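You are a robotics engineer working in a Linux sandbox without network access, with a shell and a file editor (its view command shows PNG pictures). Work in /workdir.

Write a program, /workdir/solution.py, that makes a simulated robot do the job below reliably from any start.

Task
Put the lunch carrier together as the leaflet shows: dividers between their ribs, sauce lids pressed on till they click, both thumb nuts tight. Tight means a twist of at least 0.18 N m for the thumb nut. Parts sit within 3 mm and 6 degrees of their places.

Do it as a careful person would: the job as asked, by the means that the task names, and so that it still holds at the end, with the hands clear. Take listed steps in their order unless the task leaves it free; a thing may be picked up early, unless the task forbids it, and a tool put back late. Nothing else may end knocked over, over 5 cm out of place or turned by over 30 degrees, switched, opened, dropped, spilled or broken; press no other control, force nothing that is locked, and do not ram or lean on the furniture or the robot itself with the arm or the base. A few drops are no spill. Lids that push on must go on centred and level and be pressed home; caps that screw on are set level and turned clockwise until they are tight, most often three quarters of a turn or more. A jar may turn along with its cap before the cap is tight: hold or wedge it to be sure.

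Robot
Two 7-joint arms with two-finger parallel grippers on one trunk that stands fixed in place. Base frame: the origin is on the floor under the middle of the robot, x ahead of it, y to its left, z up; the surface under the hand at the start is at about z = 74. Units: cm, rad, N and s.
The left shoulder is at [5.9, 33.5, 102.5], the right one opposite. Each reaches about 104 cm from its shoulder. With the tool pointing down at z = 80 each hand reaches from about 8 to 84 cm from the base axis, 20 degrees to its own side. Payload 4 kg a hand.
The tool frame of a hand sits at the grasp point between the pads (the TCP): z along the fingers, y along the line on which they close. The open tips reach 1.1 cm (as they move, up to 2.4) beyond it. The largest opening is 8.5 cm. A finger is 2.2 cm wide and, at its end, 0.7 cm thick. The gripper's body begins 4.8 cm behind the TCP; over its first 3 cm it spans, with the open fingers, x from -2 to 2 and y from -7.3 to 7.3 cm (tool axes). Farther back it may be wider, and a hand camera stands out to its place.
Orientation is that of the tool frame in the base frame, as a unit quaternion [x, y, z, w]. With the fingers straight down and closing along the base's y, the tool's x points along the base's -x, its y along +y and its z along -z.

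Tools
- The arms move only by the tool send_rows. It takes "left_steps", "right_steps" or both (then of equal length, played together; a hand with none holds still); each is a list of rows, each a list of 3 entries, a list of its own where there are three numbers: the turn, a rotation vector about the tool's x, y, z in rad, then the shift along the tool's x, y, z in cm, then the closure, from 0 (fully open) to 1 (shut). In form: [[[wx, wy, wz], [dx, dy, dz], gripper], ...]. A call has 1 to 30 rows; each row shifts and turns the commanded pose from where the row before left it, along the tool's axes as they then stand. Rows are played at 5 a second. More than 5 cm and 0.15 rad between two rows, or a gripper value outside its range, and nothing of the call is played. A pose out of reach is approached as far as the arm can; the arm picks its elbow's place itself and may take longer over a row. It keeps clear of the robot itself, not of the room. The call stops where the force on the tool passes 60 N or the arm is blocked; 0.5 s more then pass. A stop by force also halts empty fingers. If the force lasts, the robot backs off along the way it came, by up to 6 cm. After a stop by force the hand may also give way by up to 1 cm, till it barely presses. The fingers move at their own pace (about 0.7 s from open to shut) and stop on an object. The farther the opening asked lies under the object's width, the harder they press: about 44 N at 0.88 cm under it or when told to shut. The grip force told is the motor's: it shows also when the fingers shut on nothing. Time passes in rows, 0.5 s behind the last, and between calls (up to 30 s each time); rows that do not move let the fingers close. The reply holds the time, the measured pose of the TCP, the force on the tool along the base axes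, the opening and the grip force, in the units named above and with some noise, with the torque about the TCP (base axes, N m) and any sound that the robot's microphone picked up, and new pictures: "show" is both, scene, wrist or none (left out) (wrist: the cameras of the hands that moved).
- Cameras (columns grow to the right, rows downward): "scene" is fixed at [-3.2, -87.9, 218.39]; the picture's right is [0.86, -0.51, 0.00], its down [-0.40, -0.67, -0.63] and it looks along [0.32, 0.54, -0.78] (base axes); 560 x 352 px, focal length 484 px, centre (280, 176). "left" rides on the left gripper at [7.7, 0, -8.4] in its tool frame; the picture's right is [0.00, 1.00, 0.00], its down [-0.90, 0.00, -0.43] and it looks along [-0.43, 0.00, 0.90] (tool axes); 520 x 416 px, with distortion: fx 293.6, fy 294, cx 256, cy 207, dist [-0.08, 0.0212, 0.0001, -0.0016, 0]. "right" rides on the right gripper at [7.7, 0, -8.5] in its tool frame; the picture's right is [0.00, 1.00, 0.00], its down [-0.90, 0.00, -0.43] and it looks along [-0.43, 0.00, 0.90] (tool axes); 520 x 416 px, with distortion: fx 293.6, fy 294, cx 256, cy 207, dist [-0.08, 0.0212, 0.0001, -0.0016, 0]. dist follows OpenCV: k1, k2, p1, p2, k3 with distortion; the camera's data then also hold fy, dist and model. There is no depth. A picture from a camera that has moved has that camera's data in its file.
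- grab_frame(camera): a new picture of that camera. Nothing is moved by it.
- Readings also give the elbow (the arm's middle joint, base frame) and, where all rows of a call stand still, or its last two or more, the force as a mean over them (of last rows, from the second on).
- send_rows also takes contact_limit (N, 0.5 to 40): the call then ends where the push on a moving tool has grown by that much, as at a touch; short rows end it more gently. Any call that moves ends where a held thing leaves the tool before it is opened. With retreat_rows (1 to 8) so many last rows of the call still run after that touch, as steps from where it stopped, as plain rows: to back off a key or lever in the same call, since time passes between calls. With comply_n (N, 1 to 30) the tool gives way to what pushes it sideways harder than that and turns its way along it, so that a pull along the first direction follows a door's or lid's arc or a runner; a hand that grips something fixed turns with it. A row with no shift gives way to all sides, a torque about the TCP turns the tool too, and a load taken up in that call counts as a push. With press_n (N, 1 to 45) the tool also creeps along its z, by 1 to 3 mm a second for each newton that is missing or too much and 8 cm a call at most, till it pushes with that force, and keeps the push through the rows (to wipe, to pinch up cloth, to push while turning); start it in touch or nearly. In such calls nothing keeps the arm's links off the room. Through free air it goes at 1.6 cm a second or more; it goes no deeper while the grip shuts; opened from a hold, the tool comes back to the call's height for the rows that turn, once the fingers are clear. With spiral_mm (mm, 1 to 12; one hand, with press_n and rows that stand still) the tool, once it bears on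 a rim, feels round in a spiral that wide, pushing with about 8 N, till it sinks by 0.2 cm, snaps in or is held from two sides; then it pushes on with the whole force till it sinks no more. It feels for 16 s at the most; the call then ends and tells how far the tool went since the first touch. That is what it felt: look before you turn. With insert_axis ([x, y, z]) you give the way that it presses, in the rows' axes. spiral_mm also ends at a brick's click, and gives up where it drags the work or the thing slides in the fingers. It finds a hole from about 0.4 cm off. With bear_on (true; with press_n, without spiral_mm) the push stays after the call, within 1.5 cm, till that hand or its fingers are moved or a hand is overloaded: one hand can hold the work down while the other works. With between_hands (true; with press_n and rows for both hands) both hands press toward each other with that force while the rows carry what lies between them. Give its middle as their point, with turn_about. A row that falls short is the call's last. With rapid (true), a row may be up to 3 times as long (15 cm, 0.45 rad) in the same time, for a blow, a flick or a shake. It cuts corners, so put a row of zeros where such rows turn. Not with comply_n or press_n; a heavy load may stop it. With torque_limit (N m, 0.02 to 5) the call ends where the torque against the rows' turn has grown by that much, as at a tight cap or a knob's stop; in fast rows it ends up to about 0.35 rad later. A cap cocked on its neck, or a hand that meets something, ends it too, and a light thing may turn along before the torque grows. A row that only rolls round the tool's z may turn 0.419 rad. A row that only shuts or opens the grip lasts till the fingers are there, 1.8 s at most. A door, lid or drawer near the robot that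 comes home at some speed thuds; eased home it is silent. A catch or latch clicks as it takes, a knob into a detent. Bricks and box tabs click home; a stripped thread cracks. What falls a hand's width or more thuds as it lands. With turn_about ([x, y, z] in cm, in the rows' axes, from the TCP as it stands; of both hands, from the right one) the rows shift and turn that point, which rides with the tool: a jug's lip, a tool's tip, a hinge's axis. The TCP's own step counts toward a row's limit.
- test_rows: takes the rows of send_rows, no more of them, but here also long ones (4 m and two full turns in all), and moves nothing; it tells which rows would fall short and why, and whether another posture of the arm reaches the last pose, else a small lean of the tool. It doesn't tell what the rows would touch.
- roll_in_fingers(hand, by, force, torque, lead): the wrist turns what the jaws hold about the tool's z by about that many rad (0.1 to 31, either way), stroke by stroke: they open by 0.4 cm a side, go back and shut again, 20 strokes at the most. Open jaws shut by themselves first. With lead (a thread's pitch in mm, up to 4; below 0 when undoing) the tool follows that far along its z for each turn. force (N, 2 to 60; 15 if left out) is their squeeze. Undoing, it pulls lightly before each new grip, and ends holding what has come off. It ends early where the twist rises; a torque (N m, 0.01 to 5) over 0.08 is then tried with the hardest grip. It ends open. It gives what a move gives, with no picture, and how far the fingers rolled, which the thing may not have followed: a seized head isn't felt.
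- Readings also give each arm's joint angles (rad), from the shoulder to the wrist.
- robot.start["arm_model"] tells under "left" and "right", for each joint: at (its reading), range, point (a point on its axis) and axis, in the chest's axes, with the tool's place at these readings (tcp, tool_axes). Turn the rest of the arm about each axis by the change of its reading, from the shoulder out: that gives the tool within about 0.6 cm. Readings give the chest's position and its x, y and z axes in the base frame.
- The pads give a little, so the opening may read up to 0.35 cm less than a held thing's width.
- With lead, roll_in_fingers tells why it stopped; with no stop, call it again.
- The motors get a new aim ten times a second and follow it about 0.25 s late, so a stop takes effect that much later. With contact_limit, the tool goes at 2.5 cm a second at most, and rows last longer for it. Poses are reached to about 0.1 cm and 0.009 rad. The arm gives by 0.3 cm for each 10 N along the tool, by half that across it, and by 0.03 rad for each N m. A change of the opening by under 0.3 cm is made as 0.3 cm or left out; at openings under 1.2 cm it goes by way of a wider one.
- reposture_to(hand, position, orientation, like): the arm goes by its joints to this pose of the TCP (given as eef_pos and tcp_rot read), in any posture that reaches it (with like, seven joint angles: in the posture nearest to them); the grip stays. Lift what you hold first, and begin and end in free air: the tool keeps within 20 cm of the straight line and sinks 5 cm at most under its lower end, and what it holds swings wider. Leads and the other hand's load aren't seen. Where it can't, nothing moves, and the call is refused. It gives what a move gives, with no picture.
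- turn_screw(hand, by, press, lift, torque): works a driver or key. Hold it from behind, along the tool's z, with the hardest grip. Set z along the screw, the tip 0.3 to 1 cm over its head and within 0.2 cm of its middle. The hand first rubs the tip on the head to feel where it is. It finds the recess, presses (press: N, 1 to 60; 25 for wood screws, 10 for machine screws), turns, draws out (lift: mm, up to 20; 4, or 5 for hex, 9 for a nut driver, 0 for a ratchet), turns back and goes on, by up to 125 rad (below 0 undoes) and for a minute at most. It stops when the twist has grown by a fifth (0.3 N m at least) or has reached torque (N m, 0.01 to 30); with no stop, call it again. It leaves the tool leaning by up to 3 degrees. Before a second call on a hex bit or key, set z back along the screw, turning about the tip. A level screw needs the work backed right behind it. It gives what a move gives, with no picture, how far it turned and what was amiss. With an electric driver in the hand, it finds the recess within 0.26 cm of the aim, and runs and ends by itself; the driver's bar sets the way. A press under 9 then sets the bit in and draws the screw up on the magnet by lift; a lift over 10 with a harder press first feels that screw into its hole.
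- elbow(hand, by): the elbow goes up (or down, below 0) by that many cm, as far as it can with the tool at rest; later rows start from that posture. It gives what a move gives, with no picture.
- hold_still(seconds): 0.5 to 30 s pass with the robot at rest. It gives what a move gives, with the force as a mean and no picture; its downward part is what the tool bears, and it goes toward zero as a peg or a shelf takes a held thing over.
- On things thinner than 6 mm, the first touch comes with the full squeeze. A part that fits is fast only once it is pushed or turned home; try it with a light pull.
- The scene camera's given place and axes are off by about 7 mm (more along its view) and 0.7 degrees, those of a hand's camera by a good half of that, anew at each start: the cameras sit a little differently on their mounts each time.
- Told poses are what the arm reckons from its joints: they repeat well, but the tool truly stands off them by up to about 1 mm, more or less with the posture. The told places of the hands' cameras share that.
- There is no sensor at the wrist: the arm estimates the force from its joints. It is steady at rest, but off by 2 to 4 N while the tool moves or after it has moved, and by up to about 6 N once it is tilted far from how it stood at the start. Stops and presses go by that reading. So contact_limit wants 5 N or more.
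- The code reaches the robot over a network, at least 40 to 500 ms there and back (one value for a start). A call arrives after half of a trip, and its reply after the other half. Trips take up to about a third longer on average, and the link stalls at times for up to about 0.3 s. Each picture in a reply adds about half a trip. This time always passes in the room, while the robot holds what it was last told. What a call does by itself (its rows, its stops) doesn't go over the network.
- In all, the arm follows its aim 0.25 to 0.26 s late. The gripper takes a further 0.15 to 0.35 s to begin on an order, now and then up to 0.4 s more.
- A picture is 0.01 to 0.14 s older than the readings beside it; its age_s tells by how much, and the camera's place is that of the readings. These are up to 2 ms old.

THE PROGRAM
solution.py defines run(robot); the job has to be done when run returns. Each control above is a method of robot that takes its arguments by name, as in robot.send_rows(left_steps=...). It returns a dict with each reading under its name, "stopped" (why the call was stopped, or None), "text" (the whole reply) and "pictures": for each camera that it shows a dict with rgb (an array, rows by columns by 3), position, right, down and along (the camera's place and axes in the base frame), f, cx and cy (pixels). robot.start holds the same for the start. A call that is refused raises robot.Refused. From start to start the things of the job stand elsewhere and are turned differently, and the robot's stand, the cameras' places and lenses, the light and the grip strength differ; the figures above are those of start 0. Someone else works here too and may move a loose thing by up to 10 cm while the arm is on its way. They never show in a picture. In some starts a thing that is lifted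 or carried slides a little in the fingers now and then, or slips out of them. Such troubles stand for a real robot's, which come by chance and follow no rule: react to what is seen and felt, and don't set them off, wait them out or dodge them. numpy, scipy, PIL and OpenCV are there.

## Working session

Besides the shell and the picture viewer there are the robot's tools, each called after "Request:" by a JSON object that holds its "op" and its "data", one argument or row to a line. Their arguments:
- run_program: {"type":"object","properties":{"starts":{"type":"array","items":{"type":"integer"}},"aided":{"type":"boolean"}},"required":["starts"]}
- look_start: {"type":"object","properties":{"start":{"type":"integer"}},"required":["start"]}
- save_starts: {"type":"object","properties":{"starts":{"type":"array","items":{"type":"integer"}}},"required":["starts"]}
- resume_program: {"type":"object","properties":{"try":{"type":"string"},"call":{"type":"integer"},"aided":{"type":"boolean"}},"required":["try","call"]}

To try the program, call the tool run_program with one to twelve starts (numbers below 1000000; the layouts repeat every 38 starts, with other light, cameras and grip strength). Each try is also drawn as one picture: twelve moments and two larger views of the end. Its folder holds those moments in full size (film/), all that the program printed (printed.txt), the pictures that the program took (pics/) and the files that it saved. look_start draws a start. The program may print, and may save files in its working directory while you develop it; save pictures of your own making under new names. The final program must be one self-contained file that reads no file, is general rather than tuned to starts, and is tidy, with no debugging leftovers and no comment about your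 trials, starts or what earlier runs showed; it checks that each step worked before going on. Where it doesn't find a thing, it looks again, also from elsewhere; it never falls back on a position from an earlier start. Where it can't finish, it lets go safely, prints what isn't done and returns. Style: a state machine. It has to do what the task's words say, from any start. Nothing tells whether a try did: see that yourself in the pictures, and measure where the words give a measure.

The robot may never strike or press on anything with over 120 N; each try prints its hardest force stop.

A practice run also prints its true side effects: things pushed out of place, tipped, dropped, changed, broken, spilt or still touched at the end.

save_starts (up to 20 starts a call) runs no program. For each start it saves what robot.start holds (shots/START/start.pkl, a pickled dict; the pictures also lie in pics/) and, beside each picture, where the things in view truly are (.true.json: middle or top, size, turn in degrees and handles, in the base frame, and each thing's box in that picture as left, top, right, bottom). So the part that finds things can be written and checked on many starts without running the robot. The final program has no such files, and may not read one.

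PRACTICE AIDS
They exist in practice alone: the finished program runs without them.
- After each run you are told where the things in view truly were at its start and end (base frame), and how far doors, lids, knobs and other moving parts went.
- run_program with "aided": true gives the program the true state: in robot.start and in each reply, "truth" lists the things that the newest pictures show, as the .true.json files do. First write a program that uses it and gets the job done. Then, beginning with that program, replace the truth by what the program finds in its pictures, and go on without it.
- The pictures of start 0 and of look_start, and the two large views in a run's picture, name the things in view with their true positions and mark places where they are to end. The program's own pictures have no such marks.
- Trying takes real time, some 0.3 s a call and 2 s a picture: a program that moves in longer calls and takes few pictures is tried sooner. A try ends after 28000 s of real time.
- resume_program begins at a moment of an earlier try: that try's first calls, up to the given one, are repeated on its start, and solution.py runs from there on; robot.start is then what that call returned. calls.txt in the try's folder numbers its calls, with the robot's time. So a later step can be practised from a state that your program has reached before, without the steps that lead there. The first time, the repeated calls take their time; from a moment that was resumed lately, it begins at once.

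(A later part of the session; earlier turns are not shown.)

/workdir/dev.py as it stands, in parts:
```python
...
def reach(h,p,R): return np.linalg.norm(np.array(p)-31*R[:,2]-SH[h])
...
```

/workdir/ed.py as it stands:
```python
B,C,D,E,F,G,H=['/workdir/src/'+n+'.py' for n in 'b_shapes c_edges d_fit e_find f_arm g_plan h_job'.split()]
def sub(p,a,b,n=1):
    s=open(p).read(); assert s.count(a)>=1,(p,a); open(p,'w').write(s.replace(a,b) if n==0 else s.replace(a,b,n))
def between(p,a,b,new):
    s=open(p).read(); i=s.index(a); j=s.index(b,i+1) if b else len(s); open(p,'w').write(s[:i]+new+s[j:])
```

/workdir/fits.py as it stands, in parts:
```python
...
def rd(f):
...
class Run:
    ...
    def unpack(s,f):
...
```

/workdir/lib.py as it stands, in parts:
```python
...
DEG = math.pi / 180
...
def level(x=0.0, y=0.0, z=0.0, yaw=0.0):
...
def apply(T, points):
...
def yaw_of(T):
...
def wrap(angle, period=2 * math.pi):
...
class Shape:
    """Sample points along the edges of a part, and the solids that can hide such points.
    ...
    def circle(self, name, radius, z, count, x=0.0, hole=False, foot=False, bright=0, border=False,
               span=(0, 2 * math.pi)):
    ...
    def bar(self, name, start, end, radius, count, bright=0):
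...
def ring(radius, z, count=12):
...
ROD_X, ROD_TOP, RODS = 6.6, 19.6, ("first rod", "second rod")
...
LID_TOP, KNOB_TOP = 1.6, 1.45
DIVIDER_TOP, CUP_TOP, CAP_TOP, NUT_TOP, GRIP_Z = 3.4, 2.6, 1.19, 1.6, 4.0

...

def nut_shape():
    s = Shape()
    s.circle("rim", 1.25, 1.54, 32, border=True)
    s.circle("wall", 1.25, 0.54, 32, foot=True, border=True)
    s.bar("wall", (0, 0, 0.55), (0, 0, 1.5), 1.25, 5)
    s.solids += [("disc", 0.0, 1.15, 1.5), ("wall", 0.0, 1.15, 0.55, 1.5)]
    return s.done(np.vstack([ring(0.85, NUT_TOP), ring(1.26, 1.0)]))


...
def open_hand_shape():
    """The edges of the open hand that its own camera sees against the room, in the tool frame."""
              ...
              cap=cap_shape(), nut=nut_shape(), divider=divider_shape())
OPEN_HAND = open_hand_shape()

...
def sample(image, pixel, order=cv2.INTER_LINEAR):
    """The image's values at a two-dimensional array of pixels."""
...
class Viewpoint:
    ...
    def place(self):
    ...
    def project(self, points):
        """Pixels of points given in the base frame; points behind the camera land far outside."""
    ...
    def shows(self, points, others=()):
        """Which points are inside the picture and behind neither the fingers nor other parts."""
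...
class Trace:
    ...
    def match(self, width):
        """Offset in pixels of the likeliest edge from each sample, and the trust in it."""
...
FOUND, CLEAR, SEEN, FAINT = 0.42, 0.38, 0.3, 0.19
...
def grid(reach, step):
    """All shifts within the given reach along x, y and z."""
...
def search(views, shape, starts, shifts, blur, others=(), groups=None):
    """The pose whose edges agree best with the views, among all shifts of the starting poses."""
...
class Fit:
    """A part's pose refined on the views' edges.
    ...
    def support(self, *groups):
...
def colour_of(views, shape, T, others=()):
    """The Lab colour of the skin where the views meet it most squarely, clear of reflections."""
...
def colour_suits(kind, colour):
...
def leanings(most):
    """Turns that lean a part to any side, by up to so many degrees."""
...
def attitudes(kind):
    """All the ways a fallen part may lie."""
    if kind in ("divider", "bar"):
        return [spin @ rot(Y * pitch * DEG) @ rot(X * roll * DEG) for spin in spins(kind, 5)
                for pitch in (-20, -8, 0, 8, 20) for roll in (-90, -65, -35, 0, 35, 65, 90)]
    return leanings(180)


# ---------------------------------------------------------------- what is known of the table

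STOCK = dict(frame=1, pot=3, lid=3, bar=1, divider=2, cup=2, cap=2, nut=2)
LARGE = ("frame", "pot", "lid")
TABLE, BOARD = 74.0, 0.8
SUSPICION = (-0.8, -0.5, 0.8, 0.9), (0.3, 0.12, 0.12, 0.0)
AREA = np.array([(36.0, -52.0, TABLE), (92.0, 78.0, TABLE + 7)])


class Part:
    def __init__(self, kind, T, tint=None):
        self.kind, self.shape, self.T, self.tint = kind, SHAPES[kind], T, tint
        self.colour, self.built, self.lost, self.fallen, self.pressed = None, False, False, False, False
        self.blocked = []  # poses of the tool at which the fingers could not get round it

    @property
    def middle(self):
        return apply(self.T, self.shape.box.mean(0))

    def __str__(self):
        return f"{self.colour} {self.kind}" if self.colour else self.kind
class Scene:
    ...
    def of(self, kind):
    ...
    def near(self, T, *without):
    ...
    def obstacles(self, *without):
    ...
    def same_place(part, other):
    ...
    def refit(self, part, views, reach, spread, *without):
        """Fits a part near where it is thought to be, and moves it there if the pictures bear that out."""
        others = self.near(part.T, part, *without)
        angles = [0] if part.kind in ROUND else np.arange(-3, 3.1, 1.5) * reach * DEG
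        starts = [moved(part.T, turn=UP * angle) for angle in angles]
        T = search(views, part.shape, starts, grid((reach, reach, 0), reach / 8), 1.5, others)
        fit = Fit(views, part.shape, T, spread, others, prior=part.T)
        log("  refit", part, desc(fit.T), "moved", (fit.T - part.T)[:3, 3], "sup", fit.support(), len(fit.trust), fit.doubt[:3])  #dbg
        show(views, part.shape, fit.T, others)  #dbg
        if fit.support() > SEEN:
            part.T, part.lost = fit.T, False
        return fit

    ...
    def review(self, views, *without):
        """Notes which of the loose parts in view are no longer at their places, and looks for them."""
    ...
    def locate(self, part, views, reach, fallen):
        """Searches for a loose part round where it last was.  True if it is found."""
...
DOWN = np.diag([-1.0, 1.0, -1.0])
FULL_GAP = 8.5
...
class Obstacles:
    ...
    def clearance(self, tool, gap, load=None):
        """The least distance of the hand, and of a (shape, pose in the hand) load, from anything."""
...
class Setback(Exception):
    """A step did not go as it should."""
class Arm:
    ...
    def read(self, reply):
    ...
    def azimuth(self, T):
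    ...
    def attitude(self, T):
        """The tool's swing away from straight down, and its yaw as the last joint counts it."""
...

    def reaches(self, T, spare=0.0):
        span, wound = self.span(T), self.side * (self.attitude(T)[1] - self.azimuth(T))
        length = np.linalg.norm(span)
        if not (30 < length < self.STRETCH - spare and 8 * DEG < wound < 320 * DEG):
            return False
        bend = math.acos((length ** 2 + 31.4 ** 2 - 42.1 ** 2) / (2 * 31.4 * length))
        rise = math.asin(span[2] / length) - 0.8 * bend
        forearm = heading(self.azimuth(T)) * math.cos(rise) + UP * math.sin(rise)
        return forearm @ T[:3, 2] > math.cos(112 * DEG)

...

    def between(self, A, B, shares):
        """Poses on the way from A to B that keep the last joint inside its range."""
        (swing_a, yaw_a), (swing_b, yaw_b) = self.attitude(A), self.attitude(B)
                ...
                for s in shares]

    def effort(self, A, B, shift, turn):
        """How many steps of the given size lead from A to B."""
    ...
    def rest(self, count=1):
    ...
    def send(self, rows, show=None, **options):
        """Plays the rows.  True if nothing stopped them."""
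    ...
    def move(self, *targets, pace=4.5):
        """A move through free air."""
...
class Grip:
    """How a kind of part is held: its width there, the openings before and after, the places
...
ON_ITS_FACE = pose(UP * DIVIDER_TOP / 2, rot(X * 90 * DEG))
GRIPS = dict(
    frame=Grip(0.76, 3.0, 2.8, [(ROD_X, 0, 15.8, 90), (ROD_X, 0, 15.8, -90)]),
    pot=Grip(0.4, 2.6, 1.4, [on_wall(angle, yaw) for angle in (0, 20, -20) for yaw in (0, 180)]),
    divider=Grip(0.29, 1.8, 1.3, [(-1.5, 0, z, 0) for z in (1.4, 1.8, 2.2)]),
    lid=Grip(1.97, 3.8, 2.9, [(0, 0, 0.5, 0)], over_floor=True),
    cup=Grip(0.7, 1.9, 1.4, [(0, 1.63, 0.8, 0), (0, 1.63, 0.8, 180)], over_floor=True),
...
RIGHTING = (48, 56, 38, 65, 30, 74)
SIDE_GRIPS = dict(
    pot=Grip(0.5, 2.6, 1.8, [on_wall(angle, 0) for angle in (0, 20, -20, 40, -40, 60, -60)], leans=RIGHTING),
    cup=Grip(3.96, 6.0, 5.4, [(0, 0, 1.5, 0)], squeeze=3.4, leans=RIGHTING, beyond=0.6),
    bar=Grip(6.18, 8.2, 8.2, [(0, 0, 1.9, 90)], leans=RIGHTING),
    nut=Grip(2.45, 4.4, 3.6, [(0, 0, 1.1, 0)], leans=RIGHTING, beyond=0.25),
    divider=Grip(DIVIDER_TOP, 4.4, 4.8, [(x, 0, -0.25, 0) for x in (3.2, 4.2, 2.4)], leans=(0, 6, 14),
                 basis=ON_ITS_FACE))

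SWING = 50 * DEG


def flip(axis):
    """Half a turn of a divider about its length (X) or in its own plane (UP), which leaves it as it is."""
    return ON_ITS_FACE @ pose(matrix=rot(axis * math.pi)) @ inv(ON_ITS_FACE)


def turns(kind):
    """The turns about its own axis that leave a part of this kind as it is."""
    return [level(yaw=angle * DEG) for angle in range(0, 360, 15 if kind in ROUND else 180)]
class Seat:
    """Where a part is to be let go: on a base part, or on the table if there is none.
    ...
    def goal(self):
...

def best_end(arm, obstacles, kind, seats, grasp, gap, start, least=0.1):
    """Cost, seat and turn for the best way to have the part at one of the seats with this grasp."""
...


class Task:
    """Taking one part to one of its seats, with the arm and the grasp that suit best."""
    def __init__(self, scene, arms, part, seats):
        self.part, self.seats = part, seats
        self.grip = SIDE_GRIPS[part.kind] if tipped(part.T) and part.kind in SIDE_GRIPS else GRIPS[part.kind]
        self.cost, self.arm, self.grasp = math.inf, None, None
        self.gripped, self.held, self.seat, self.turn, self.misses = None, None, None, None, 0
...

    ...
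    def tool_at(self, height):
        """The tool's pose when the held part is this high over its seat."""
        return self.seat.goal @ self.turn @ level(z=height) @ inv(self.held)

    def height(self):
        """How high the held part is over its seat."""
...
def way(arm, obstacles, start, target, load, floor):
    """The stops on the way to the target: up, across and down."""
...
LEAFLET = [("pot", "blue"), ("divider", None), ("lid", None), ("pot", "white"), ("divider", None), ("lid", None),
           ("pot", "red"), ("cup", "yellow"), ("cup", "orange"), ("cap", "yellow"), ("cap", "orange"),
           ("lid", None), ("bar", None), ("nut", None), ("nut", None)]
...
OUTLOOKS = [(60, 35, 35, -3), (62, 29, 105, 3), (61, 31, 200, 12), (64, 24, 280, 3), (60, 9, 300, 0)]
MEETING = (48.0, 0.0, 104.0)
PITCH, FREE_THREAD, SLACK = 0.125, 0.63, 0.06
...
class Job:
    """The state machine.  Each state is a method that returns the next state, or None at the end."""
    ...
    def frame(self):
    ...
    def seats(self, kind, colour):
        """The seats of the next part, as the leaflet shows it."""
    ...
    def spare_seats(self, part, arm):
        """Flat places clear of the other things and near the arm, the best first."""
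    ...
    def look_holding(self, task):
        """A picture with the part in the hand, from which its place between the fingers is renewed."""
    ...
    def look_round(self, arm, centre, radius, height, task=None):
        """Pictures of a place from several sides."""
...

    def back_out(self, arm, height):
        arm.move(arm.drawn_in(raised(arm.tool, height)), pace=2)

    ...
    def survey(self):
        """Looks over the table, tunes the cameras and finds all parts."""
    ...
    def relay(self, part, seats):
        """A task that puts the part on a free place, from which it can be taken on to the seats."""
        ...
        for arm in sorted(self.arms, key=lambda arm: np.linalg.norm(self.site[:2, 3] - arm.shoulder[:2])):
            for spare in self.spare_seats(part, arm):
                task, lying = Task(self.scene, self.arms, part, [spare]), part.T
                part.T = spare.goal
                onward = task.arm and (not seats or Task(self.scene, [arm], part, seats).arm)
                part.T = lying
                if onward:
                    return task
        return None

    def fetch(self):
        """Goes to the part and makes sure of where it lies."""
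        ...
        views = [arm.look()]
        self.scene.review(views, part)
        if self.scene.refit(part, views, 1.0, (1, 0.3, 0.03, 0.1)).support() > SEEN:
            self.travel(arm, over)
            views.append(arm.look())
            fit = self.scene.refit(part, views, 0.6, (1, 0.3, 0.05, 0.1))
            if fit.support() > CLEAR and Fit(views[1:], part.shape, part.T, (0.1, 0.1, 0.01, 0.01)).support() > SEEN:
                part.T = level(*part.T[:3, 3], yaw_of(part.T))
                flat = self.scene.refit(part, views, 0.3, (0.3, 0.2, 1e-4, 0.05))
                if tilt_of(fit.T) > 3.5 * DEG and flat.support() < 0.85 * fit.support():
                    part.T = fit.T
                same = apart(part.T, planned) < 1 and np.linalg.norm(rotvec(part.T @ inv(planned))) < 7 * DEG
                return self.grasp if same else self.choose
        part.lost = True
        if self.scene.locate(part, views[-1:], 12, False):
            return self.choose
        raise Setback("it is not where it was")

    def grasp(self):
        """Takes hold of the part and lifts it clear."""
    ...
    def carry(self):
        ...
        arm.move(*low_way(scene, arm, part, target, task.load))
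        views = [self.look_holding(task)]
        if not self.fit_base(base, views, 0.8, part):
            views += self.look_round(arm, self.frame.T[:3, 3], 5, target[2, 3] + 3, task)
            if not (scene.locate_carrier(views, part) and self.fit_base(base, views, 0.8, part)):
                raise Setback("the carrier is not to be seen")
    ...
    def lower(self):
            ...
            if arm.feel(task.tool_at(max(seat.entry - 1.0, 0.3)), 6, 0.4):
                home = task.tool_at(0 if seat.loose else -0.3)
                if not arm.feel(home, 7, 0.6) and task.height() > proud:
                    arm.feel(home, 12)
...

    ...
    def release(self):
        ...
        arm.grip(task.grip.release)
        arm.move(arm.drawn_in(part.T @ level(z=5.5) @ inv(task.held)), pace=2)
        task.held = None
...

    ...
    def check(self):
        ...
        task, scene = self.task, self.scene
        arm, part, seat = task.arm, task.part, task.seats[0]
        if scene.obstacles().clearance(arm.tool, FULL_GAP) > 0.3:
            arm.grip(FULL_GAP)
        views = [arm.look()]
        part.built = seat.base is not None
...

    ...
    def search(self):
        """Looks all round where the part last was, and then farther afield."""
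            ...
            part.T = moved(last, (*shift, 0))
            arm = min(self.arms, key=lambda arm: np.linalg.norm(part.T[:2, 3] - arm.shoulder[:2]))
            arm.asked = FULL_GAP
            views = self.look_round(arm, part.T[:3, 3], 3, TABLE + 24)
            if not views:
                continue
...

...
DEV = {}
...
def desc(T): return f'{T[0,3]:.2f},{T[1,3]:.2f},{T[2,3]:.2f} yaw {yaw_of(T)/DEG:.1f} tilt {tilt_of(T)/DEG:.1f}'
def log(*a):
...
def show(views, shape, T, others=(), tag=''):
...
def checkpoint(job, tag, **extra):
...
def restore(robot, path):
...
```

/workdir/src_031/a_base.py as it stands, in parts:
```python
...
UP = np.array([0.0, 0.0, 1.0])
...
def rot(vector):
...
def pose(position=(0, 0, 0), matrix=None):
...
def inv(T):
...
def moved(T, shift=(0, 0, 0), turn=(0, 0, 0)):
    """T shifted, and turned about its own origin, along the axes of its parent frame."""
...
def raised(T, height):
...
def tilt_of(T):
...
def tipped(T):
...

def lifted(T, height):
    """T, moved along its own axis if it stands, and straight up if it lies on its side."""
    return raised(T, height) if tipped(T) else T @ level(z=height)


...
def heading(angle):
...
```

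```bash
cd /workdir; export OMP_NUM_THREADS=1; cat > t56.py <<'EOF'
from fits import *
import re
# all frame refits in carry: searched fit vs fit from prior
def rods(T): return apply(T,np.array([[-6.6,0,19],[6.6,0,19]]))[:,:2]
for d in sorted(sum((glob.glob(f'runs/{a}*') for a in sys.argv[1:]),[])):
    r=Run(d[5:]); L=open(d+'/log.txt').read().split('\n'); st=None; info={}
    for l in L:
        m=re.match(r'\[(\d+)\] STATE (\w+) (.*) [\d.]+$',l)
        if m: st=m[2]+' '+m[3].split()[-1]
        m=re.match(r'\[(\d+)\]   refit frame ([-\d.]+),([-\d.]+),([\d.]+) yaw ([-\d.]+).*moved \[(.*?)\] sup ([\d.]+) (\d+)',l)
        if m and st: info.setdefault(int(m[1]),(st,np.array(m[6].split(),float),float(m[7])))
    fs=[f for f in r.fits if f['kind']=='frame' and f['call'] in info and abs(f['T'][2,3]-74)<.4]
    prev=None; seen=set()
    for f in fs:
        st,mv,sup=info[f['call']]
        P,prev=prev,f['T']
        if P is None or not st.startswith('carry') or 'nut' in st or 'frame' in st: continue
        vs,sh,T,o=r.unpack(f)
        if len(vs)>1: continue
        tr=[x for x in vs[-1].truth if 'frame' in x['name']]
        if not tr: continue
        TT=level(*tr[0]['centre'][:2],74,yaw_of(T)+wrap(tr[0]['yaw']*DEG-yaw_of(T),math.pi))
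        g=Fit(vs,sh,P,(1,.15,.006,.1),o)
        h=Fit(vs,sh,T,(1,.15,.006,.1),o,prior=P,widths=(1,))
        e=lambda T:np.linalg.norm(rods(T)-rods(TT),axis=1).max()
        flag='*' if abs(e(g.T)-e(h.T))>.1 else ''
        if flag or e(h.T)>.35: print(d[5:],f['call'],st,'prior err %.2f | fromprior %.2f sup %.2f | searched %.2f sup %.2f'%(e(P),e(g.T),g.support(),e(h.T),h.support()),[(round(x.support(q),2)) for x in (g,h) for q in RODS],flag,flush=True)
EOF
(python t56.py 028 029 > v/a.txt &  python t56.py 030 031 > v/b.txt; wait); cat v/a.txt v/b.txt
```

```text
029_start82 175 carry pot prior err 0.12 | fromprior 0.04 sup 0.34 | searched 0.47 sup 0.38 [0.09, 0.47, 0.15, 0.5] *
029_start98 159 carry pot prior err 0.38 | fromprior 0.26 sup 0.35 | searched 0.10 sup 0.52 [0.56, 0.19, 0.62, 0.42] *
031_start184 274 carry pot prior err 0.06 | fromprior 0.06 sup 0.56 | searched 0.45 sup 0.49 [0.57, 0.53, 0.25, 0.52] *
```

```bash
cd /workdir; export OMP_NUM_THREADS=1; cat sl.py; python sl.py 024 026 028 029 030 031 2>&1 | cut -c1-220
```

```text
"""slip-outs: part, height, landing"""
from fits import *
import re
for run in sys.argv[1:]:
  for d in sorted(glob.glob(f'runs/{run}_start*')):
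    L=open(d+'/log.txt').read().split('\n'); M=None
    for i,l in enumerate(L):
        if 'SETBACK it slipped' in l or 'SETBACK it is not in the fingers' in l:
            c=int(l[1:l.index(']')]); part=re.search(r'recover (.*) [\d.]+$',L[i+1])[1]
            mv=[x for x in open(d+'/moves.txt') if x.startswith(f'[{c}]')][0]
            pos=re.search(r'\} (\[.*?\])',mv)[1]; rows=mv.split()[3]; row=re.search(r'row (\d+)',mv)
            loc=next((x for x in L[i:] if 'located' in x or 'rel ' in x),'')
            M=M or rd(d+'/views.pk'); tr=''
            m=re.search(r'located .*? ([-\d.]+),([-\d.]+),',loc)
            if m:
                for v in M:
                    if v['call']>c and v['truth']:
                        t=[x for x in v['truth'] if kind_of(x['name'])==part.split()[-1] and np.hypot(x['centre'][0]-float(m[1]),x['centre'][1]-float(m[2]))<5.5]
                        if t: t=min(t,key=lambda x:np.hypot(x['centre'][0]-float(m[1]),x['centre'][1]-float(m[2]))); tr=f"{t['centre']} tilt {t.get('tilt')}"; break
            print(d[5:].replace('_start',':'),c,part,'at',pos,f"row {row and row[1]}/{rows}",'->',tr)
024:16 111 divider at [56.76, -23.57, 82.57] row 1/1 -> [56.7, -25.0, 76.5] tilt 0
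024:16 384 orange cap at [51.73, 27.39, 89.73] row 13/28 -> [51.6, 29.1, 75.4] tilt 0
024:21 267 yellow cup at [56.92, 34.02, 81.3] row 1/1 -> [58.2, 33.0, 76.1] tilt 0
024:21 434 bar at [49.81, -14.0, 83.61] row 5/5 -> [49.9, -14.0, 77.2] tilt 0
024:27 99 divider at [54.87, -16.1, 82.52] row 10/24 -> [56.5, -24.5, 78.1] tilt 0
026:49 429 bar at [61.5, -30.47, 83.41] row 4/27 -> [63.6, -40.0, 75.0] tilt 96
026:72 64 orange cup at [58.73, 17.51, 81.3] row 7/14 -> [58.2, 10.2, 75.3] tilt 0
028:78 120 divider at [59.57, -19.5, 82.47] row 5/5 -> [59.7, -20.7, 77.3] tilt 12
028:78 226 divider at [55.51, -1.66, 82.8] row 11/22 -> [57.7, -5.1, 76.5] tilt 0
028:78 499 lid at [67.53, -7.76, 81.26] row 5/5 -> [67.6, -7.8, 75.6] tilt 0
028:79 46 frame at [65.29, 3.63, 96.56] row 4/12 -> [66.9, 9.0, 83.8] tilt 0
028:79 149 lid at [59.35, -9.75, 84.24] row 5/20 -> [63.4, -10.7, 75.6] tilt 0
029:102 60 blue pot at [70.88, 21.16, 84.15] row 5/5 -> [70.9, 26.1, 77.5] tilt 0
029:102 82 blue pot at [70.85, 21.04, 84.09] row 5/5 -> [71.0, 26.0, 77.5] tilt 0
029:111 88 divider at [64.51, -15.05, 82.47] row 5/5 -> [64.4, -16.3, 77.3] tilt 11
029:111 190 divider at [64.77, -5.4, 85.52] row 16/30 -> [64.3, -7.5, 76.5] tilt 0
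029:111 234 divider at [66.12, 23.71, 83.33] row 17/30 -> [66.7, 25.3, 75.7] tilt 0
029:81 619 None at [47.44, 13.77, 95.14] row 16/18 -> 
029:94 504 nut at [50.27, -5.73, 91.15] row 13/25 -> [50.8, -12.0, 75.6] tilt 0
029:98 397 yellow cap at [50.28, 17.97, 87.88] row 10/26 -> [48.9, 19.3, 75.4] tilt 0
029:98 501 lid at [64.82, -6.94, 83.61] row 8/22 -> [65.3, -8.0, 75.5] tilt 8
030:159 197 divider at [60.75, -4.19, 82.04] row 10/23 -> [63.9, -9.9, 76.5] tilt 0
030:159 436 lid at [72.42, -1.69, 84.53] row 7/25 -> [76.9, -5.7, 75.6] tilt 0
030:164 40 orange cup at [50.7, 13.75, 80.7] row 5/5 -> [52.2, 12.8, 75.3] tilt 0
030:175 115 divider at [54.82, -9.96, 83.12] row 10/23 -> [58.1, -14.8, 76.6] tilt 90
030:175 432 lid at [73.79, -15.02, 83.32] row 3/22 -> [74.6, -15.8, 75.6] tilt 0
031:179 210 divider at [63.44, -35.36, 82.0] row 5/5 -> [63.4, -36.8, 76.5] tilt 0
031:182 491 nut at [50.2, -5.3, 91.15] row 13/25 -> [45.1, -4.2, 75.3] tilt 154
031:183 353 orange cap at [54.19, 17.14, 89.88] row 17/30 -> [50.1, 19.6, 75.4] tilt 0
031:183 505 nut at [50.91, -9.79, 91.01] row 15/27 -> [51.2, -14.6, 75.6] tilt 0
031:184 120 lid at [54.75, -7.61, 84.48] row 7/19 -> [55.5, -8.0, 75.8] tilt 3
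031:186 41 orange cup at [59.05, 18.75, 81.33] row 8/14 -> [58.4, 11.6, 75.3] tilt 0
031:190 211 lid at [65.52, -15.16, 81.28] row 5/21 -> [69.2, -20.8, 75.7] tilt 1
031:190 402 lid at [59.8, -6.41, 81.69] row 7/21 -> [61.2, -6.9, 75.6] tilt 0
```

```bash
cd /workdir; export OMP_NUM_THREADS=1; cat > e3.py <<'EOF'
from ed import *
A='/workdir/src/a_base.py'
sub(A,'''def lifted(T, height):
    """T, moved along its own axis if it stands, and straight up if it lies on its side."""''','''def overturned(height):
    """Turns a part upside down about its middle, for a part of this height."""
    return pose(UP * height, np.diag([1.0, -1.0, -1.0]))


def lifted(T, height):
    """T, moved along its own axis if it stands, and straight up if it is tipped over."""''')
sub(B,'''def nut_shape():
    s = Shape()
    s.circle("rim", 1.25, 1.54, 32, border=True)
    s.circle("wall", 1.25, 0.54, 32, foot=True, border=True)
    s.bar("wall", (0, 0, 0.55), (0, 0, 1.5), 1.25, 5)
''','''def nut_shape(collar=False):
    """The collar under the knurl shows only when the nut is tipped over."""
    s = Shape()
    s.circle("rim", 1.25, 1.54 + 0.04 * collar, 32, border=True)
    s.circle("wall", 1.25, 0.54 - 0.06 * collar, 32, foot=True, border=True)
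    s.bar("wall", (0, 0, 0.55), (0, 0, 1.5), 1.25, 5)
    if collar:
        s.circle("collar", 0.72, 0.0, 20, foot=True, border=True)
        s.bar("collar", (0, 0, 0), (0, 0, 0.45), 0.72, 2)
        s.solids.append(("disc", 0.0, 1.15, 0.55))
''')
sub(B,'OPEN_HAND = open_hand_shape()','OPEN_HAND, WHOLE_NUT = open_hand_shape(), nut_shape(collar=True)')
sub(B,'DIVIDER_TOP, CUP_TOP, CAP_TOP, NUT_TOP, GRIP_Z = 3.4, 2.6, 1.19, 1.6, 4.0','DIVIDER_TOP, CUP_TOP, CAP_TOP, NUT_TOP, KNURL_Z, GRIP_Z = 3.4, 2.6, 1.19, 1.6, 1.04, 4.0')
sub(E,'''    return leanings(180)

''','''    return leanings(180)


def find_fallen_nut(views, rough, others):
    """A nut's pose however it lies, or None.  The dark mouth of its hole tells which way up it is."""
    def mouth(T):
        contrast = 0.0
        for view in views:
            z = NUT_TOP * (apply(inv(T), view.place[:3, 3])[2] > NUT_TOP / 2)
            rings = apply(T, [ring(radius, z, 24) for radius in (0.15, 0.25, 0.32, 0.5, 0.56)])
            light = sample(view.lab, view.project(rings))[..., 0]
            contrast += light[3:].mean() - light[:3].mean()
        return contrast

    middle, shifts = apply(rough, UP * KNURL_Z), grid((0.6, 0.6, 0.6), 0.15)
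    starts = [search(views, WHOLE_NUT, [pose(middle, turn) @ level(z=-KNURL_Z)], shifts, 1.5, others)
              for turn in leanings(180)]
    fit = max((Fit(views, WHOLE_NUT, T, (0.5, 0.5, 0.3, 0.3), others, widths=(2, 1.5, 1.2)) for T in starts),
              key=Fit.support)
    log("  nut", desc(fit.T), fit.support(), mouth(fit.T), mouth(fit.T @ overturned(2 * KNURL_Z)))  #dbg
    return max(fit.T, fit.T @ overturned(2 * KNURL_Z), key=mouth) if fit.support() > SEEN else None

''')
sub(E,'''            if len(found) < count and not any(self.same_place(part, other) for other in known) \\
                    and colour_suits(kind, colour_of(views, part.shape, T, others)):''','''            if len(found) < count and not any(self.same_place(part, other) for other in known) \\
                    and any(view.shows(apply(T, part.shape.skin), others).mean() > 0.3 for view in views) \\
                    and colour_suits(kind, colour_of(views, part.shape, T, others)):''')
sub(E,'''        fit = Fit(views, part.shape, T, spread, others, prior=part.T)
''','''        fit = Fit(views, part.shape, T, spread, others, prior=part.T)
        if part.kind == "frame":  # the search may take one edge of a rod for the other
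            unmoved = Fit(views, part.shape, part.T, spread, others)
            fit = unmoved if unmoved.support() > fit.support() - 0.06 else fit
''')
between(F,'    def reaches(self','    def between(self','''    def wrist_bend(self, T):
        """The angle between the forearm and the tool, with the elbow up."""
        span = self.span(T)
        length = np.linalg.norm(span)
        elbow = math.acos(np.clip((length ** 2 + 31.4 ** 2 - 42.1 ** 2) / (2 * 31.4 * length), -1, 1))
        rise = math.asin(span[2] / length) - 0.8 * elbow
        return math.acos((heading(self.azimuth(T)) * math.cos(rise) + UP * math.sin(rise)) @ T[:3, 2])

    def reaches(self, T, spare=0.0):
        wound = self.side * (self.attitude(T)[1] - self.azimuth(T))
        return 30 < np.linalg.norm(self.span(T)) < self.STRETCH - spare and 8 * DEG < wound < 320 * DEG \\
            and self.wrist_bend(T) < 112 * DEG

    def drawn_in(self, T):
        """T, brought toward the shoulder at the same height if it lies too far out for the arm or the wrist."""
        span, inward = self.span(T), -heading(self.azimuth(T))
        excess = np.linalg.norm(span[:2]) - math.sqrt(max((self.STRETCH - 0.3) ** 2 - span[2] ** 2, 400))
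        poses = (moved(T, inward * (max(excess, 0.0) + more)) for more in range(20))
        return next((P for P in poses if self.wrist_bend(P) < 117 * DEG), moved(T, inward * max(excess, 0.0)))

''')
sub(G,'''    nut=Grip(2.45, 4.4, 3.6, [(0, 0, 1.1, 0)], leans=RIGHTING, beyond=0.25),''','''    nut=Grip(2.45, 4.4, 3.6, [(0, 0, 1.35, 0)], leans=RIGHTING, beyond=0.6),''')
sub(G,'''                 basis=ON_ITS_FACE))

SWING = 50 * DEG
''','''                 basis=ON_ITS_FACE))
# A nut that lies upside down is laid on its side first.
UPTURNED_GRIP = Grip(2.45, 4.4, 3.6, [(0, 0, 1.35, 0)], leans=RIGHTING, beyond=0.6, basis=overturned(NUT_TOP))

SWING = 50 * DEG


def grip_for(part):
    if part.kind == "nut" and tilt_of(part.T) > 130 * DEG:
        return UPTURNED_GRIP
    return SIDE_GRIPS[part.kind] if tipped(part.T) and part.kind in SIDE_GRIPS else GRIPS[part.kind]
''')
sub(G,'''        self.part, self.seats = part, seats
        self.grip = SIDE_GRIPS[part.kind] if tipped(part.T) and part.kind in SIDE_GRIPS else GRIPS[part.kind]
''','''        self.part, self.seats, self.grip = part, seats, grip_for(part)
''')
sub(G,'''        return self.seat.goal @ self.turn @ level(z=height) @ inv(self.held)''','''        return lifted(self.seat.goal @ self.turn, height) @ inv(self.held)''')
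sub(G,'''def best_end(arm,''','''def side_seats(arm, spare):
    """Seats for a nut on its side at a spare seat, with its axis across the arm's reach."""
    middle = spare.goal[:3, 3] + UP * WHOLE_NUT.box[1, 0]
    axes = [heading(arm.azimuth(spare.goal) + angle * DEG) for angle in (0, 180, 30, 210, -30, 150)]
    return [Seat(None, pose(middle, rot(axis * 90 * DEG)) @ level(z=-KNURL_Z), spare.entry) for axis in axes]


def best_end(arm,''')
sub(H,'''            for spare in self.spare_seats(part, arm):
                task, lying = Task(self.scene, self.arms, part, [spare]), part.T
                part.T = spare.goal
                onward = task.arm and (not seats or Task(self.scene, [arm], part, seats).arm)
                part.T = lying
                if onward:
                    return task
''','''            legs = [(spare, seats) for spare in self.spare_seats(part, arm)]
            if grip_for(part) is UPTURNED_GRIP:
                legs = [(side, [spare]) for spare, _ in legs for side in side_seats(arm, spare)]
            for stop, onward in legs:
                task, lying = Task(self.scene, self.arms, part, [stop]), part.T
                part.T = stop.goal
                feasible = task.arm and (not onward or Task(self.scene, [arm], part, onward).arm)
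                part.T = lying
                if feasible:
                    return task
''')
sub(H,'''        arm.move(arm.drawn_in(raised(arm.tool, height)), pace=2)''','''        arm.move(arm.drawn_in(raised(arm.tool, np.clip(CEILING - arm.tool[2, 3], 0, height))), pace=2)''')
sub(H,'MEETING = (48.0, 0.0, 104.0)','MEETING, CEILING = (48.0, 0.0, 104.0), 110.0')
sub(H,'''                if tilt_of(fit.T) > 3.5 * DEG and flat.support() < 0.85 * fit.support():''','''                if tipped(fit.T) or (tilt_of(fit.T) > 3.5 * DEG and flat.support() < 0.85 * fit.support()):''')
sub(H,'''        views = [self.look_holding(task)]
        if not self.fit_base''','''        views = [self.look_holding(task)]
        if task.misses > 1:
            views += self.look_round(arm, self.frame.T[:3, 3], 5, target[2, 3] + 3, task)
        if not self.fit_base''')
sub(H,'''                home = task.tool_at(0 if seat.loose else -0.3)
''','''                if seat.base is self.frame and tilt_of(self.look_holding(task).tool @ task.held) > 4 * DEG:
                    raise Setback("it has caught on a rod and turned in the fingers")
                home = task.tool_at(0 if seat.loose else -0.3)
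''')
sub(H,'arm.move(arm.drawn_in(part.T @ level(z=5.5) @ inv(task.held)), pace=2)','arm.move(arm.drawn_in(lifted(part.T, 5.5) @ inv(task.held)), pace=2)')
sub(H,'''        arm, part, seat = task.arm, task.part, task.seats[0]
        if scene.obstacles()''','''        arm, part, seat = task.arm, task.part, task.seats[0]
        if part.kind == "nut" and part.fallen and seat.base is None:
            return self.examine
        if scene.obstacles()''')
sub(H,'''            arm = min(self.arms, key=lambda arm: np.linalg.norm(part.T[:2, 3] - arm.shoulder[:2]))
            arm.asked = FULL_GAP
            views = self.look_round(arm, part.T[:3, 3], 3, TABLE + 24)
''','''            views = self.look_over(part, TABLE + 24)
''')
sub(H,'''                scene.review(views, part)
                return self.choose
        part.T = last
        print(f"The {part} is not to be found.")
        return self.give_up
''','''                scene.review(views, part)
                return self.examine if part.kind == "nut" and not part.built else self.choose
        part.T = last
        print(f"The {part} is not to be found.")
        return self.give_up

    def examine(self):
        """Makes out from close by how a nut lies that has been lost."""
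        part = self.task.part
        views = [view for height in (16, 8) for view in self.look_over(part, part.middle[2] + height)]
        T = find_fallen_nut(views, part.T, self.scene.near(part.T, part))
        if T is None:
            raise Setback("it is not to be made out")
        part.T = T
        show(views, part.shape, T, self.scene.near(part.T, part))  #dbg
        return self.choose
''')
sub(H,'''    def back_out(self''','''    def look_over(self, part, height):
        """Pictures of a part from several sides, by the nearer hand."""
        arm = min(self.arms, key=lambda arm: np.linalg.norm(part.T[:2, 3] - arm.shoulder[:2]))
        arm.asked = FULL_GAP
        return self.look_round(arm, part.T[:3, 3], 3, height)

    def back_out(self''')
EOF
python e3.py && python build.py && cat t36.py && cat t51.py | head -40
```

```text
# offline plan-through from the first choose checkpoint
import sys,glob,time
from lib import *
import lib
class R: start=None
for d in sys.argv[1:]:
    d=sorted(glob.glob(f'runs/{d}*'),key=len)[0]
    c=[int(l[1:l.index(']')]) for l in open(d+'/log.txt') if 'STATE choose' in l][0]
    job,_=restore(R(),f'{d}/ck_{c}.pk'); old=job.site; t0=time.time(); job.site=job.choose_site(); t1=time.time()-t0
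    out=[]
    if __import__('os').environ.get('FULL') or np.abs(old-job.site).max()>.1:
      try:
        for arm in job.arms: arm.tool=arm.parking
        while len(job.done)<15 and len(out)<24:
            job.choose(); t=job.task
            e=best_end(t.arm,job.scene.obstacles(t.part),t.part.kind,t.seats,t.grasp,t.grip.release,t.arm.parking)
            t.part.T=t.seats[0].goal; 
            out.append(f"{t.part.kind[:3]}{t.arm.name[0].upper()}{t.cost:.0f}"+('' if t.seats[0].base or t.part.kind=='frame' else '*'))
            if t.seats[0].base or t.part.kind=='frame': job.accept(t.part,t.seats[0])
        for job.rounds in (0,1):
            (helper,held),(arm,nut)=job.roles(); sc=job.scene
            turning=over_nut(arm,sc.obstacles(nut),nut)
            sweep = [moved(turning, UP * z, UP * share * SWING) for z in (0, 3, 6) for share in (-1, -0.5, 0, 0.5, 1)]
            b=brace(helper,sc.obstacles(held),Obstacles([], sc.back).with_hand([arm.tool, *sweep], 3.4),held); out.append('ok')
      except Setback as s: out.append(f'FAIL {s}')
    print(d[5:],desc(old)[:-9],'->',desc(job.site)[:-9],'%.1fs'%t1,*out,flush=True)
from fits import *
import time
def full(hole=0.4,collar=0.72):
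    s = Shape()
    s.circle("rim", 1.24, 1.58, 28, border=True)
    s.circle("wall", 1.24, 0.48, 28, foot=True, border=True)
    s.bar("wall", (0, 0, 0.5), (0, 0, 1.55), 1.24, 4)
    s.circle("collar", collar, 0.0, 16, foot=True, border=True)
    for z in (0.0, NUT_TOP):
        s.circle("hole", hole, z, 16, hole=True, foot=not z)
    s.solids += [("disc", 0.0, 1.15, 1.5), ("wall", 0.0, 1.15, 0.55, 1.5), ("disc",0.0,1.15,0.55),("disc",0.0,0.6,0.1)]
    return s.done(np.vstack([ring(0.85, NUT_TOP), ring(1.26, 1.0)]))
S=full()
def examine(views,middle,shape=S,n=6):
    out=[]
    shifts=grid((0.6,0.6,0.6),0.2)
    for turn in leanings(180):
        T=pose(middle-turn@UP,turn)
        seen=traces(views,shape,T)
        sc=sum(t.votes(shifts,1.5) for t in seen)/(sum(map(len,seen))+20)
        out.append((sc.max(),moved(T,shifts[sc.argmax()])))
    out.sort(key=lambda e:-e[0])
    res=[]
    for half in (1,-1):
        for sc,T in [o for o in out if o[1][:3,2]@out[0][1][:3,2]*half>0][:n]:
            f=Fit(views,shape,T,(.5,.5,.3,.01),widths=(2,1.5,1.2,1.2))
            res.append((f.support(),f.support('hole'),f.support('rim','wall'),sc,f.T))
    return sorted(res,key=lambda e:-e[0])
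if __name__=='__main__':
  ims=[];lab=[]
  for run,calls in (('027_start119',(58,60)),('027_start120',(55,)),('031_start182',(502,504)),('031_start182',(558,560)),('031_start182',(502,504,560)),('031_start182',(495,497,499)),('031_start182',(495,497,499,502,504))):
    r=Run(run); vs=[r.view(c) for c in calls]
    t=[x for x in vs[-1].truth if 'nut' in x['name'] and x.get('tilt',0)>20][0]
    t0=time.time(); res=examine(vs,np.array(t['centre'])+(.2,-.2,-.1))
    print(run,calls,t['centre'],t['tilt'],'%.1fs'%(time.time()-t0))
    best=res[0]; alt=next(x for x in res if x[4][:3,2]@best[4][:3,2]<0)
    for x in (best,alt): print('   ',np.round(x[:4],2),np.round(apply(x[4],UP*.8),2),np.round(x[4][:3,2],2),round(tilt_of(x[4])/DEG))
    for v in vs[-2:]: ims.append(draw(v,[(S,best[4])],5,250,pad=8)); lab.append(str(v.call))
  montage(ims,'/workdir/v/m.png',6,1,lab)
```

```bash
cd /workdir; export OMP_NUM_THREADS=1; cat > e4.py <<'EOF'
from ed import *
sub(E,'''    """A nut's pose however it lies, or None.  The dark mouth of its hole tells which way up it is."""''','''    """A nut's pose however it lies, from a rough one.  The dark mouth of its hole tells which way up it is."""''')
sub(E,'key=mouth) if fit.support() > SEEN else None','key=mouth) if fit.support() > SEEN else rough')
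sub(H,'''        T = find_fallen_nut(views, part.T, self.scene.near(part.T, part))
        if T is None:
            raise Setback("it is not to be made out")
        part.T = T
        show(views, part.shape, T, self.scene.near(part.T, part))  #dbg
''','''        part.T = find_fallen_nut(views, part.T, self.scene.near(part.T, part))
        show(views, part.shape, part.T, self.scene.near(part.T, part))  #dbg
''')
EOF
python e4.py; python build.py; cat > t57.py <<'EOF'
from fits import *
import lib,time
lib.DEV['echo']=1
class R: start=None
for run,ck,sv,fv in (('031_start182',None,(495,497,499),(502,504)),('027_start119',None,(51,53,55),(58,60)),('027_start120',None,(51,53,55),())):
    r=Run(run); cks=sorted(int(f.split('_')[-1][:-3]) for f in glob.glob(r.d+'/ck_*.pk'))
    c=max(k for k in cks if k<sv[0]); job,_=restore(R(),f'{r.d}/ck_{c}.pk'); part=job.task.part; sc=job.scene
    vs=[r.view(k) for k in sv]; fs=[r.view(k) for k in fv]
    t=[x for x in vs[-1].truth if 'nut' in x['name'] and x.get('tilt',0)>20][0]
    print('=====',run,c,desc(part.T),'truth',t['centre'],t['tilt'])
    part.lost=True; t0=time.time(); print(sc.locate(part,vs,14,True),time.time()-t0)
    t0=time.time(); part.T=find_fallen_nut(vs+fs,part.T,sc.near(part.T,part)); print(desc(part.T),part.middle,time.time()-t0)
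    if fs:
        sc.refit(part,fs[:1],1.0,(1,.3,.03,.1)); sc.refit(part,fs,.6,(1,.3,.05,.1)); print(Fit(fs[1:], part.shape, part.T, (0.1, 0.1, 0.01, 0.01)).support())
    if run.startswith('031'):
        seats=job.seats('nut',None)
        for _ in range(2):
            t0=time.time(); task=job.relay(part,seats); print('relay',task and (task.arm.name,task.cost,desc(task.seats[0].goal),desc(part.T@task.grasp@pose(matrix=DOWN))),time.time()-t0)
            part.T=task.seats[0].goal
EOF
python t57.py 2>&1 | cut -c1-250
```

```text
===== 031_start182 493 50.22,-5.35,88.42 yaw 27.2 tilt 0.4 truth [45.1, -4.2, 75.3] 154
    candidates nut ['0.54 45.10,-4.23,73.76 yaw -0.0 tilt 0.0', '0.23 40.55,-3.41,73.30 yaw -0.0 tilt 0.0', '0.21 38.46,8.18,74.45 yaw -0.0 tilt 0.0']
    candidates nut ['0.54 45.10,-4.23,73.77 yaw -0.0 tilt 0.0', '0.23 40.58,-3.39,73.37 yaw 3.0 tilt 0.0', '0.21 52.63,2.22,74.84 yaw 0.0 tilt 0.7']
    candidates nut ['0.68 45.47,-4.57,75.85 yaw 82.6 tilt 152.0']
  located nut 45.10,-4.23,73.76 yaw -0.0 tilt 0.0 0.5368405091442724
True 1.5824649333953857
  nut 45.59,-4.18,74.04 yaw 2.8 tilt 26.2 0.6427431985245067 5.47825 12.334891
44.67,-4.19,75.91 yaw 2.8 tilt 153.8 [45.013 -4.189 75.218] 14.686174869537354
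  refit nut 44.66,-4.16,75.93 yaw 2.3 tilt 153.9 moved [-0.01   0.031  0.024] sup 0.46145937967376205 42 [0.087 0.09  0.237]
  refit nut 44.64,-4.17,75.99 yaw 2.5 tilt 153.9 moved [-0.021 -0.011  0.058] sup 0.4746787506702593 84 [0.051 0.059 0.08 ]
0.47581412918960825
relay ('right', np.float64(11.823217287139785), '49.83,24.97,75.24 yaw -9.6 tilt 90.0', '45.64,-4.52,77.34 yaw 172.0 tilt 31.0') 8.037700414657593
relay ('left', np.float64(5.651473219557676), '50.00,26.00,74.00 yaw 0.0 tilt 0.0', '50.13,27.54,76.60 yaw -104.4 tilt 42.3') 1.9343526363372803
===== 027_start119 49 53.04,-29.05,76.12 yaw 0.8 tilt 89.3 truth [53.0, -29.8, 76.0] 90
    candidates nut ['0.52 53.00,-30.14,74.88 yaw -0.0 tilt 2.8', '0.31 49.94,-15.90,74.16 yaw 0.0 tilt 2.5', '0.14 71.31,-13.77,75.11 yaw -3.0 tilt 0.0']
    candidates nut ['0.54 53.00,-30.13,74.89 yaw 3.0 tilt 2.6', '0.23 49.13,-15.60,75.36 yaw 3.0 tilt 0.0', '0.11 40.98,-30.74,73.99 yaw 3.0 tilt 0.0']
    candidates nut ['0.57 48.41,-15.76,73.91 yaw 16.6 tilt 77.2', '0.53 53.05,-30.74,76.57 yaw 2.5 tilt 133.5', '0.52 53.05,-29.25,75.14 yaw -0.4 tilt 45.7', '0.40 50.17,-15.64,74.65 yaw 13.6 tilt 66.9']
  located nut 53.00,-30.13,74.89 yaw 3.0 tilt 2.6 0.5369141892786243
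True 1.5422139167785645
  nut 53.01,-28.99,75.98 yaw 0.8 tilt 89.7 0.7104802885858876 21.650827 1.9600494
53.01,-28.99,75.98 yaw 0.8 tilt 89.7 [ 53.021 -29.756  75.984] 9.925522804260254
  refit nut 52.97,-29.08,76.25 yaw 0.1 tilt 88.6 moved [-0.043 -0.099  0.273] sup 0.5829369901534046 42 [0.06  0.087 0.23 ]
  refit nut 52.96,-29.04,76.11 yaw 0.2 tilt 88.1 moved [-0.01   0.047 -0.141] sup 0.5030970036906581 82 [0.037 0.023 0.069]
0.4797485763776208
Traceback (most recent call last):
  File "/workdir/t57.py", line 8, in <module>
    vs=[r.view(k) for k in sv]; fs=[r.view(k) for k in fv]
        ~~~~~~^^^
  File "/workdir/fits.py", line 24, in view
    m=s.meta[(call,hand)] if hand else s.bycall[call]
                                       ~~~~~~~~^^^^^^
KeyError: 51
```

```bash
cd /workdir; export OMP_NUM_THREADS=1; cat > t58.py <<'EOF'
from fits import *
class R: start=None
out=[]
for d in sorted(glob.glob('runs/03[01]_start*')):
    cks=sorted(int(f.split('_')[-1][:-3]) for f in glob.glob(d+'/ck_*.pk'))
    job,_=restore(R(),f'{d}/ck_{cks[2]}.pk'); arms={a.name:a for a in job.arms}
    b=sorted(((arms[m['hand']].wrist_bend(m['tool'])/DEG,m['call']) for m in rd(d+'/views.pk')),reverse=True)
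    print(d[5:],[(round(x),c) for x,c in b[:4]])
EOF
python t58.py; cat t43.py
```

```text
030_start159 [(105, 440), (104, 500), (104, 271), (104, 269)]
030_start164 [(104, 254), (104, 252), (100, 235), (99, 150)]
030_start165 [(104, 266), (102, 190), (101, 384), (100, 106)]
030_start168 [(103, 135), (102, 75), (99, 475), (98, 28)]
030_start169 [(106, 434), (105, 114), (103, 54), (101, 208)]
030_start171 [(103, 119), (99, 448), (99, 53), (98, 529)]
030_start172 [(105, 53), (103, 444), (102, 212), (102, 166)]
030_start173 [(105, 404), (104, 91), (104, 137), (103, 175)]
030_start175 [(104, 246), (103, 436), (103, 58), (103, 438)]
030_start176 [(106, 443), (106, 54), (104, 56), (103, 117)]
030_start177 [(102, 282), (100, 213), (100, 54), (99, 130)]
030_start179 [(97, 28), (96, 32), (92, 16), (90, 34)]
031_start179 [(107, 570), (103, 326), (103, 83), (103, 469)]
031_start180 [(103, 411), (100, 174), (100, 131), (98, 424)]
031_start181 [(106, 463), (105, 541), (104, 497), (104, 56)]
031_start182 [(106, 53), (99, 130), (99, 436), (98, 55)]
031_start183 [(105, 439), (97, 28), (95, 450), (95, 192)]
031_start184 [(106, 32), (104, 92), (104, 34), (104, 229)]
031_start185 [(112, 339), (106, 60), (104, 56), (102, 114)]
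031_start186 [(105, 134), (102, 243), (100, 476), (100, 436)]
031_start187 [(106, 32), (103, 175), (103, 34), (102, 201)]
031_start188 [(107, 431), (106, 54), (103, 293), (99, 199)]
031_start189 [(105, 402), (104, 89), (102, 129), (99, 411)]
031_start190 [(104, 452), (103, 138), (103, 34), (100, 36)]
from t38 import *
for d in sys.argv[1:]:
    views,fing,truth=load(d); sc=Scene(); t=time.time(); sup={}
    orig=sc.standing
    def cand(v,s,k,*a):
        r=orig(v,s,k,*a); o=[]
        for e in r:
            if not any(sc.same_place(e[1],q[1]) for q in o): o.append(e)
        sup[k]=([round(s,2) for s,_ in o]+[0,0,0])[STOCK[k]-1:STOCK[k]+1]; return r
    sc.standing=cand
    for kinds,least in ((LARGE,.25),(STOCK,FOUND)):
        sc.take_stock(sum(views.values(),[]),kinds,least)
        for h in HANDS: calibrate_on_parts(fing[h],views[h],[(p.shape,p.T) for p in sc.parts])
    out=[]
    for p in sc.parts:
        k,Q,tl=min((x for x in truth if x[0]==p.kind),key=lambda x:apart(x[1],p.T))
        if abs(tilt_of(p.T)/DEG-tl)>8 or apart(Q,p.T)>.7: out.append(f'{p.kind} tilt {tilt_of(p.T)/DEG:.1f}/{tl} d{apart(Q,p.T):.2f}')
    print(d,sc.missing(),out,sup,round(time.time()-t),flush=True)
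```

```bash
cd /workdir; cat > exp/nut.py <<'EOF'
import os
def main(robot):
    start = int(os.getcwd().split('start')[-1].split('_')[0].strip('/'))
    job = Job(robot); job.survey(); scene = job.scene
    def until(state, stop):
        while state and not stop(state):
            log("STATE", state.__name__, job.task and job.task.part); checkpoint(job, state.__name__)
            try: state = state()
            except (Setback, robot.Refused) as s:
                job.setbacks += 1; log("SETBACK", s); print('setback', s)
                state = job.recover if job.setbacks < 5 else None
        return state
    if start >= 122:
        until(job.choose, lambda s: s == job.lower and job.task.part.kind == 'pot')
        x, off = {122: (1, 0.5), 123: (-1, 0.5), 124: (1, -0.6), 125: (-1, -0.4)}[start]
        job.frame.T = job.frame.T @ level(x * ROD_X) @ level(yaw=off / 13.2) @ level(-x * ROD_X)
        until(job.lower, lambda s: s == job.choose and len(job.done) == 1)
        print('done', len(job.done)); return
    tilt, height = {114: (150, 4), 115: (145, 7), 116: (150, 12), 117: (140, 4), 118: (95, 3), 119: (150, 5), 120: (120, 16), 121: (150, 6)}[start]
    part = sorted(scene.of('nut'), key=lambda p: p.T[0, 3])[start % 2]; home = part.T; found = None
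    grip = Grip(2.45, 4.4, 3.6, [(0, 0, 1.35, 0)], leans=(60, 54), beyond=0.6)
    keep = GRIPS['nut']; GRIPS['nut'] = grip
    task = Task(scene, job.arms, part, [Seat(None, home, 1.4)]); GRIPS['nut'] = keep
    arm = task.arm
    if not arm: print('no way to tip'); return
    job.task = task; job.fetch(); job.grasp()
    for spare in job.spare_seats(part, arm):
        for yaw in range(0, 360, 15):
            for spin in range(0, 360, 15):
                T = pose(spare.goal[:3, 3] + UP * (height + 1.5), rot(UP * yaw * DEG) @ rot(X * tilt * DEG) @ rot(UP * spin * DEG))
                tool = T @ inv(task.held)
                if tool[2, 2] < 0.1 and abs(tool[2, 1]) < 0.15 and arm.reaches(tool, 2) and arm.reaches(raised(tool, 8)) and scene.obstacles(part).clearance(tool, 4.4) > 0.6:
                    c = arm.effort(arm.tool, tool, 100, 1)
                    if not found or c < found[0]: found = c, tool
        if found: break
    if not found: print('no way to drop'); return
    arm.move(*way(arm, scene.obstacles(part), arm.tool, found[1], task.load, TABLE + 4))
    log('DROP', desc(arm.tool @ task.held))
    arm.grip(5.0); arm.send(arm.rest(3))
    LEAFLET[:] = [('nut', None)]; job.frame.built = True
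    Job.seats = lambda *a: [Seat(None, home, 1.4)]
    Job.fit_base = lambda *a: True
    until(job.recover, lambda s: s == job.choose and not tipped(part.T))
    print('end', desc(part.T))
EOF
python build.py dev script=nut
```

```text
(no output)
```

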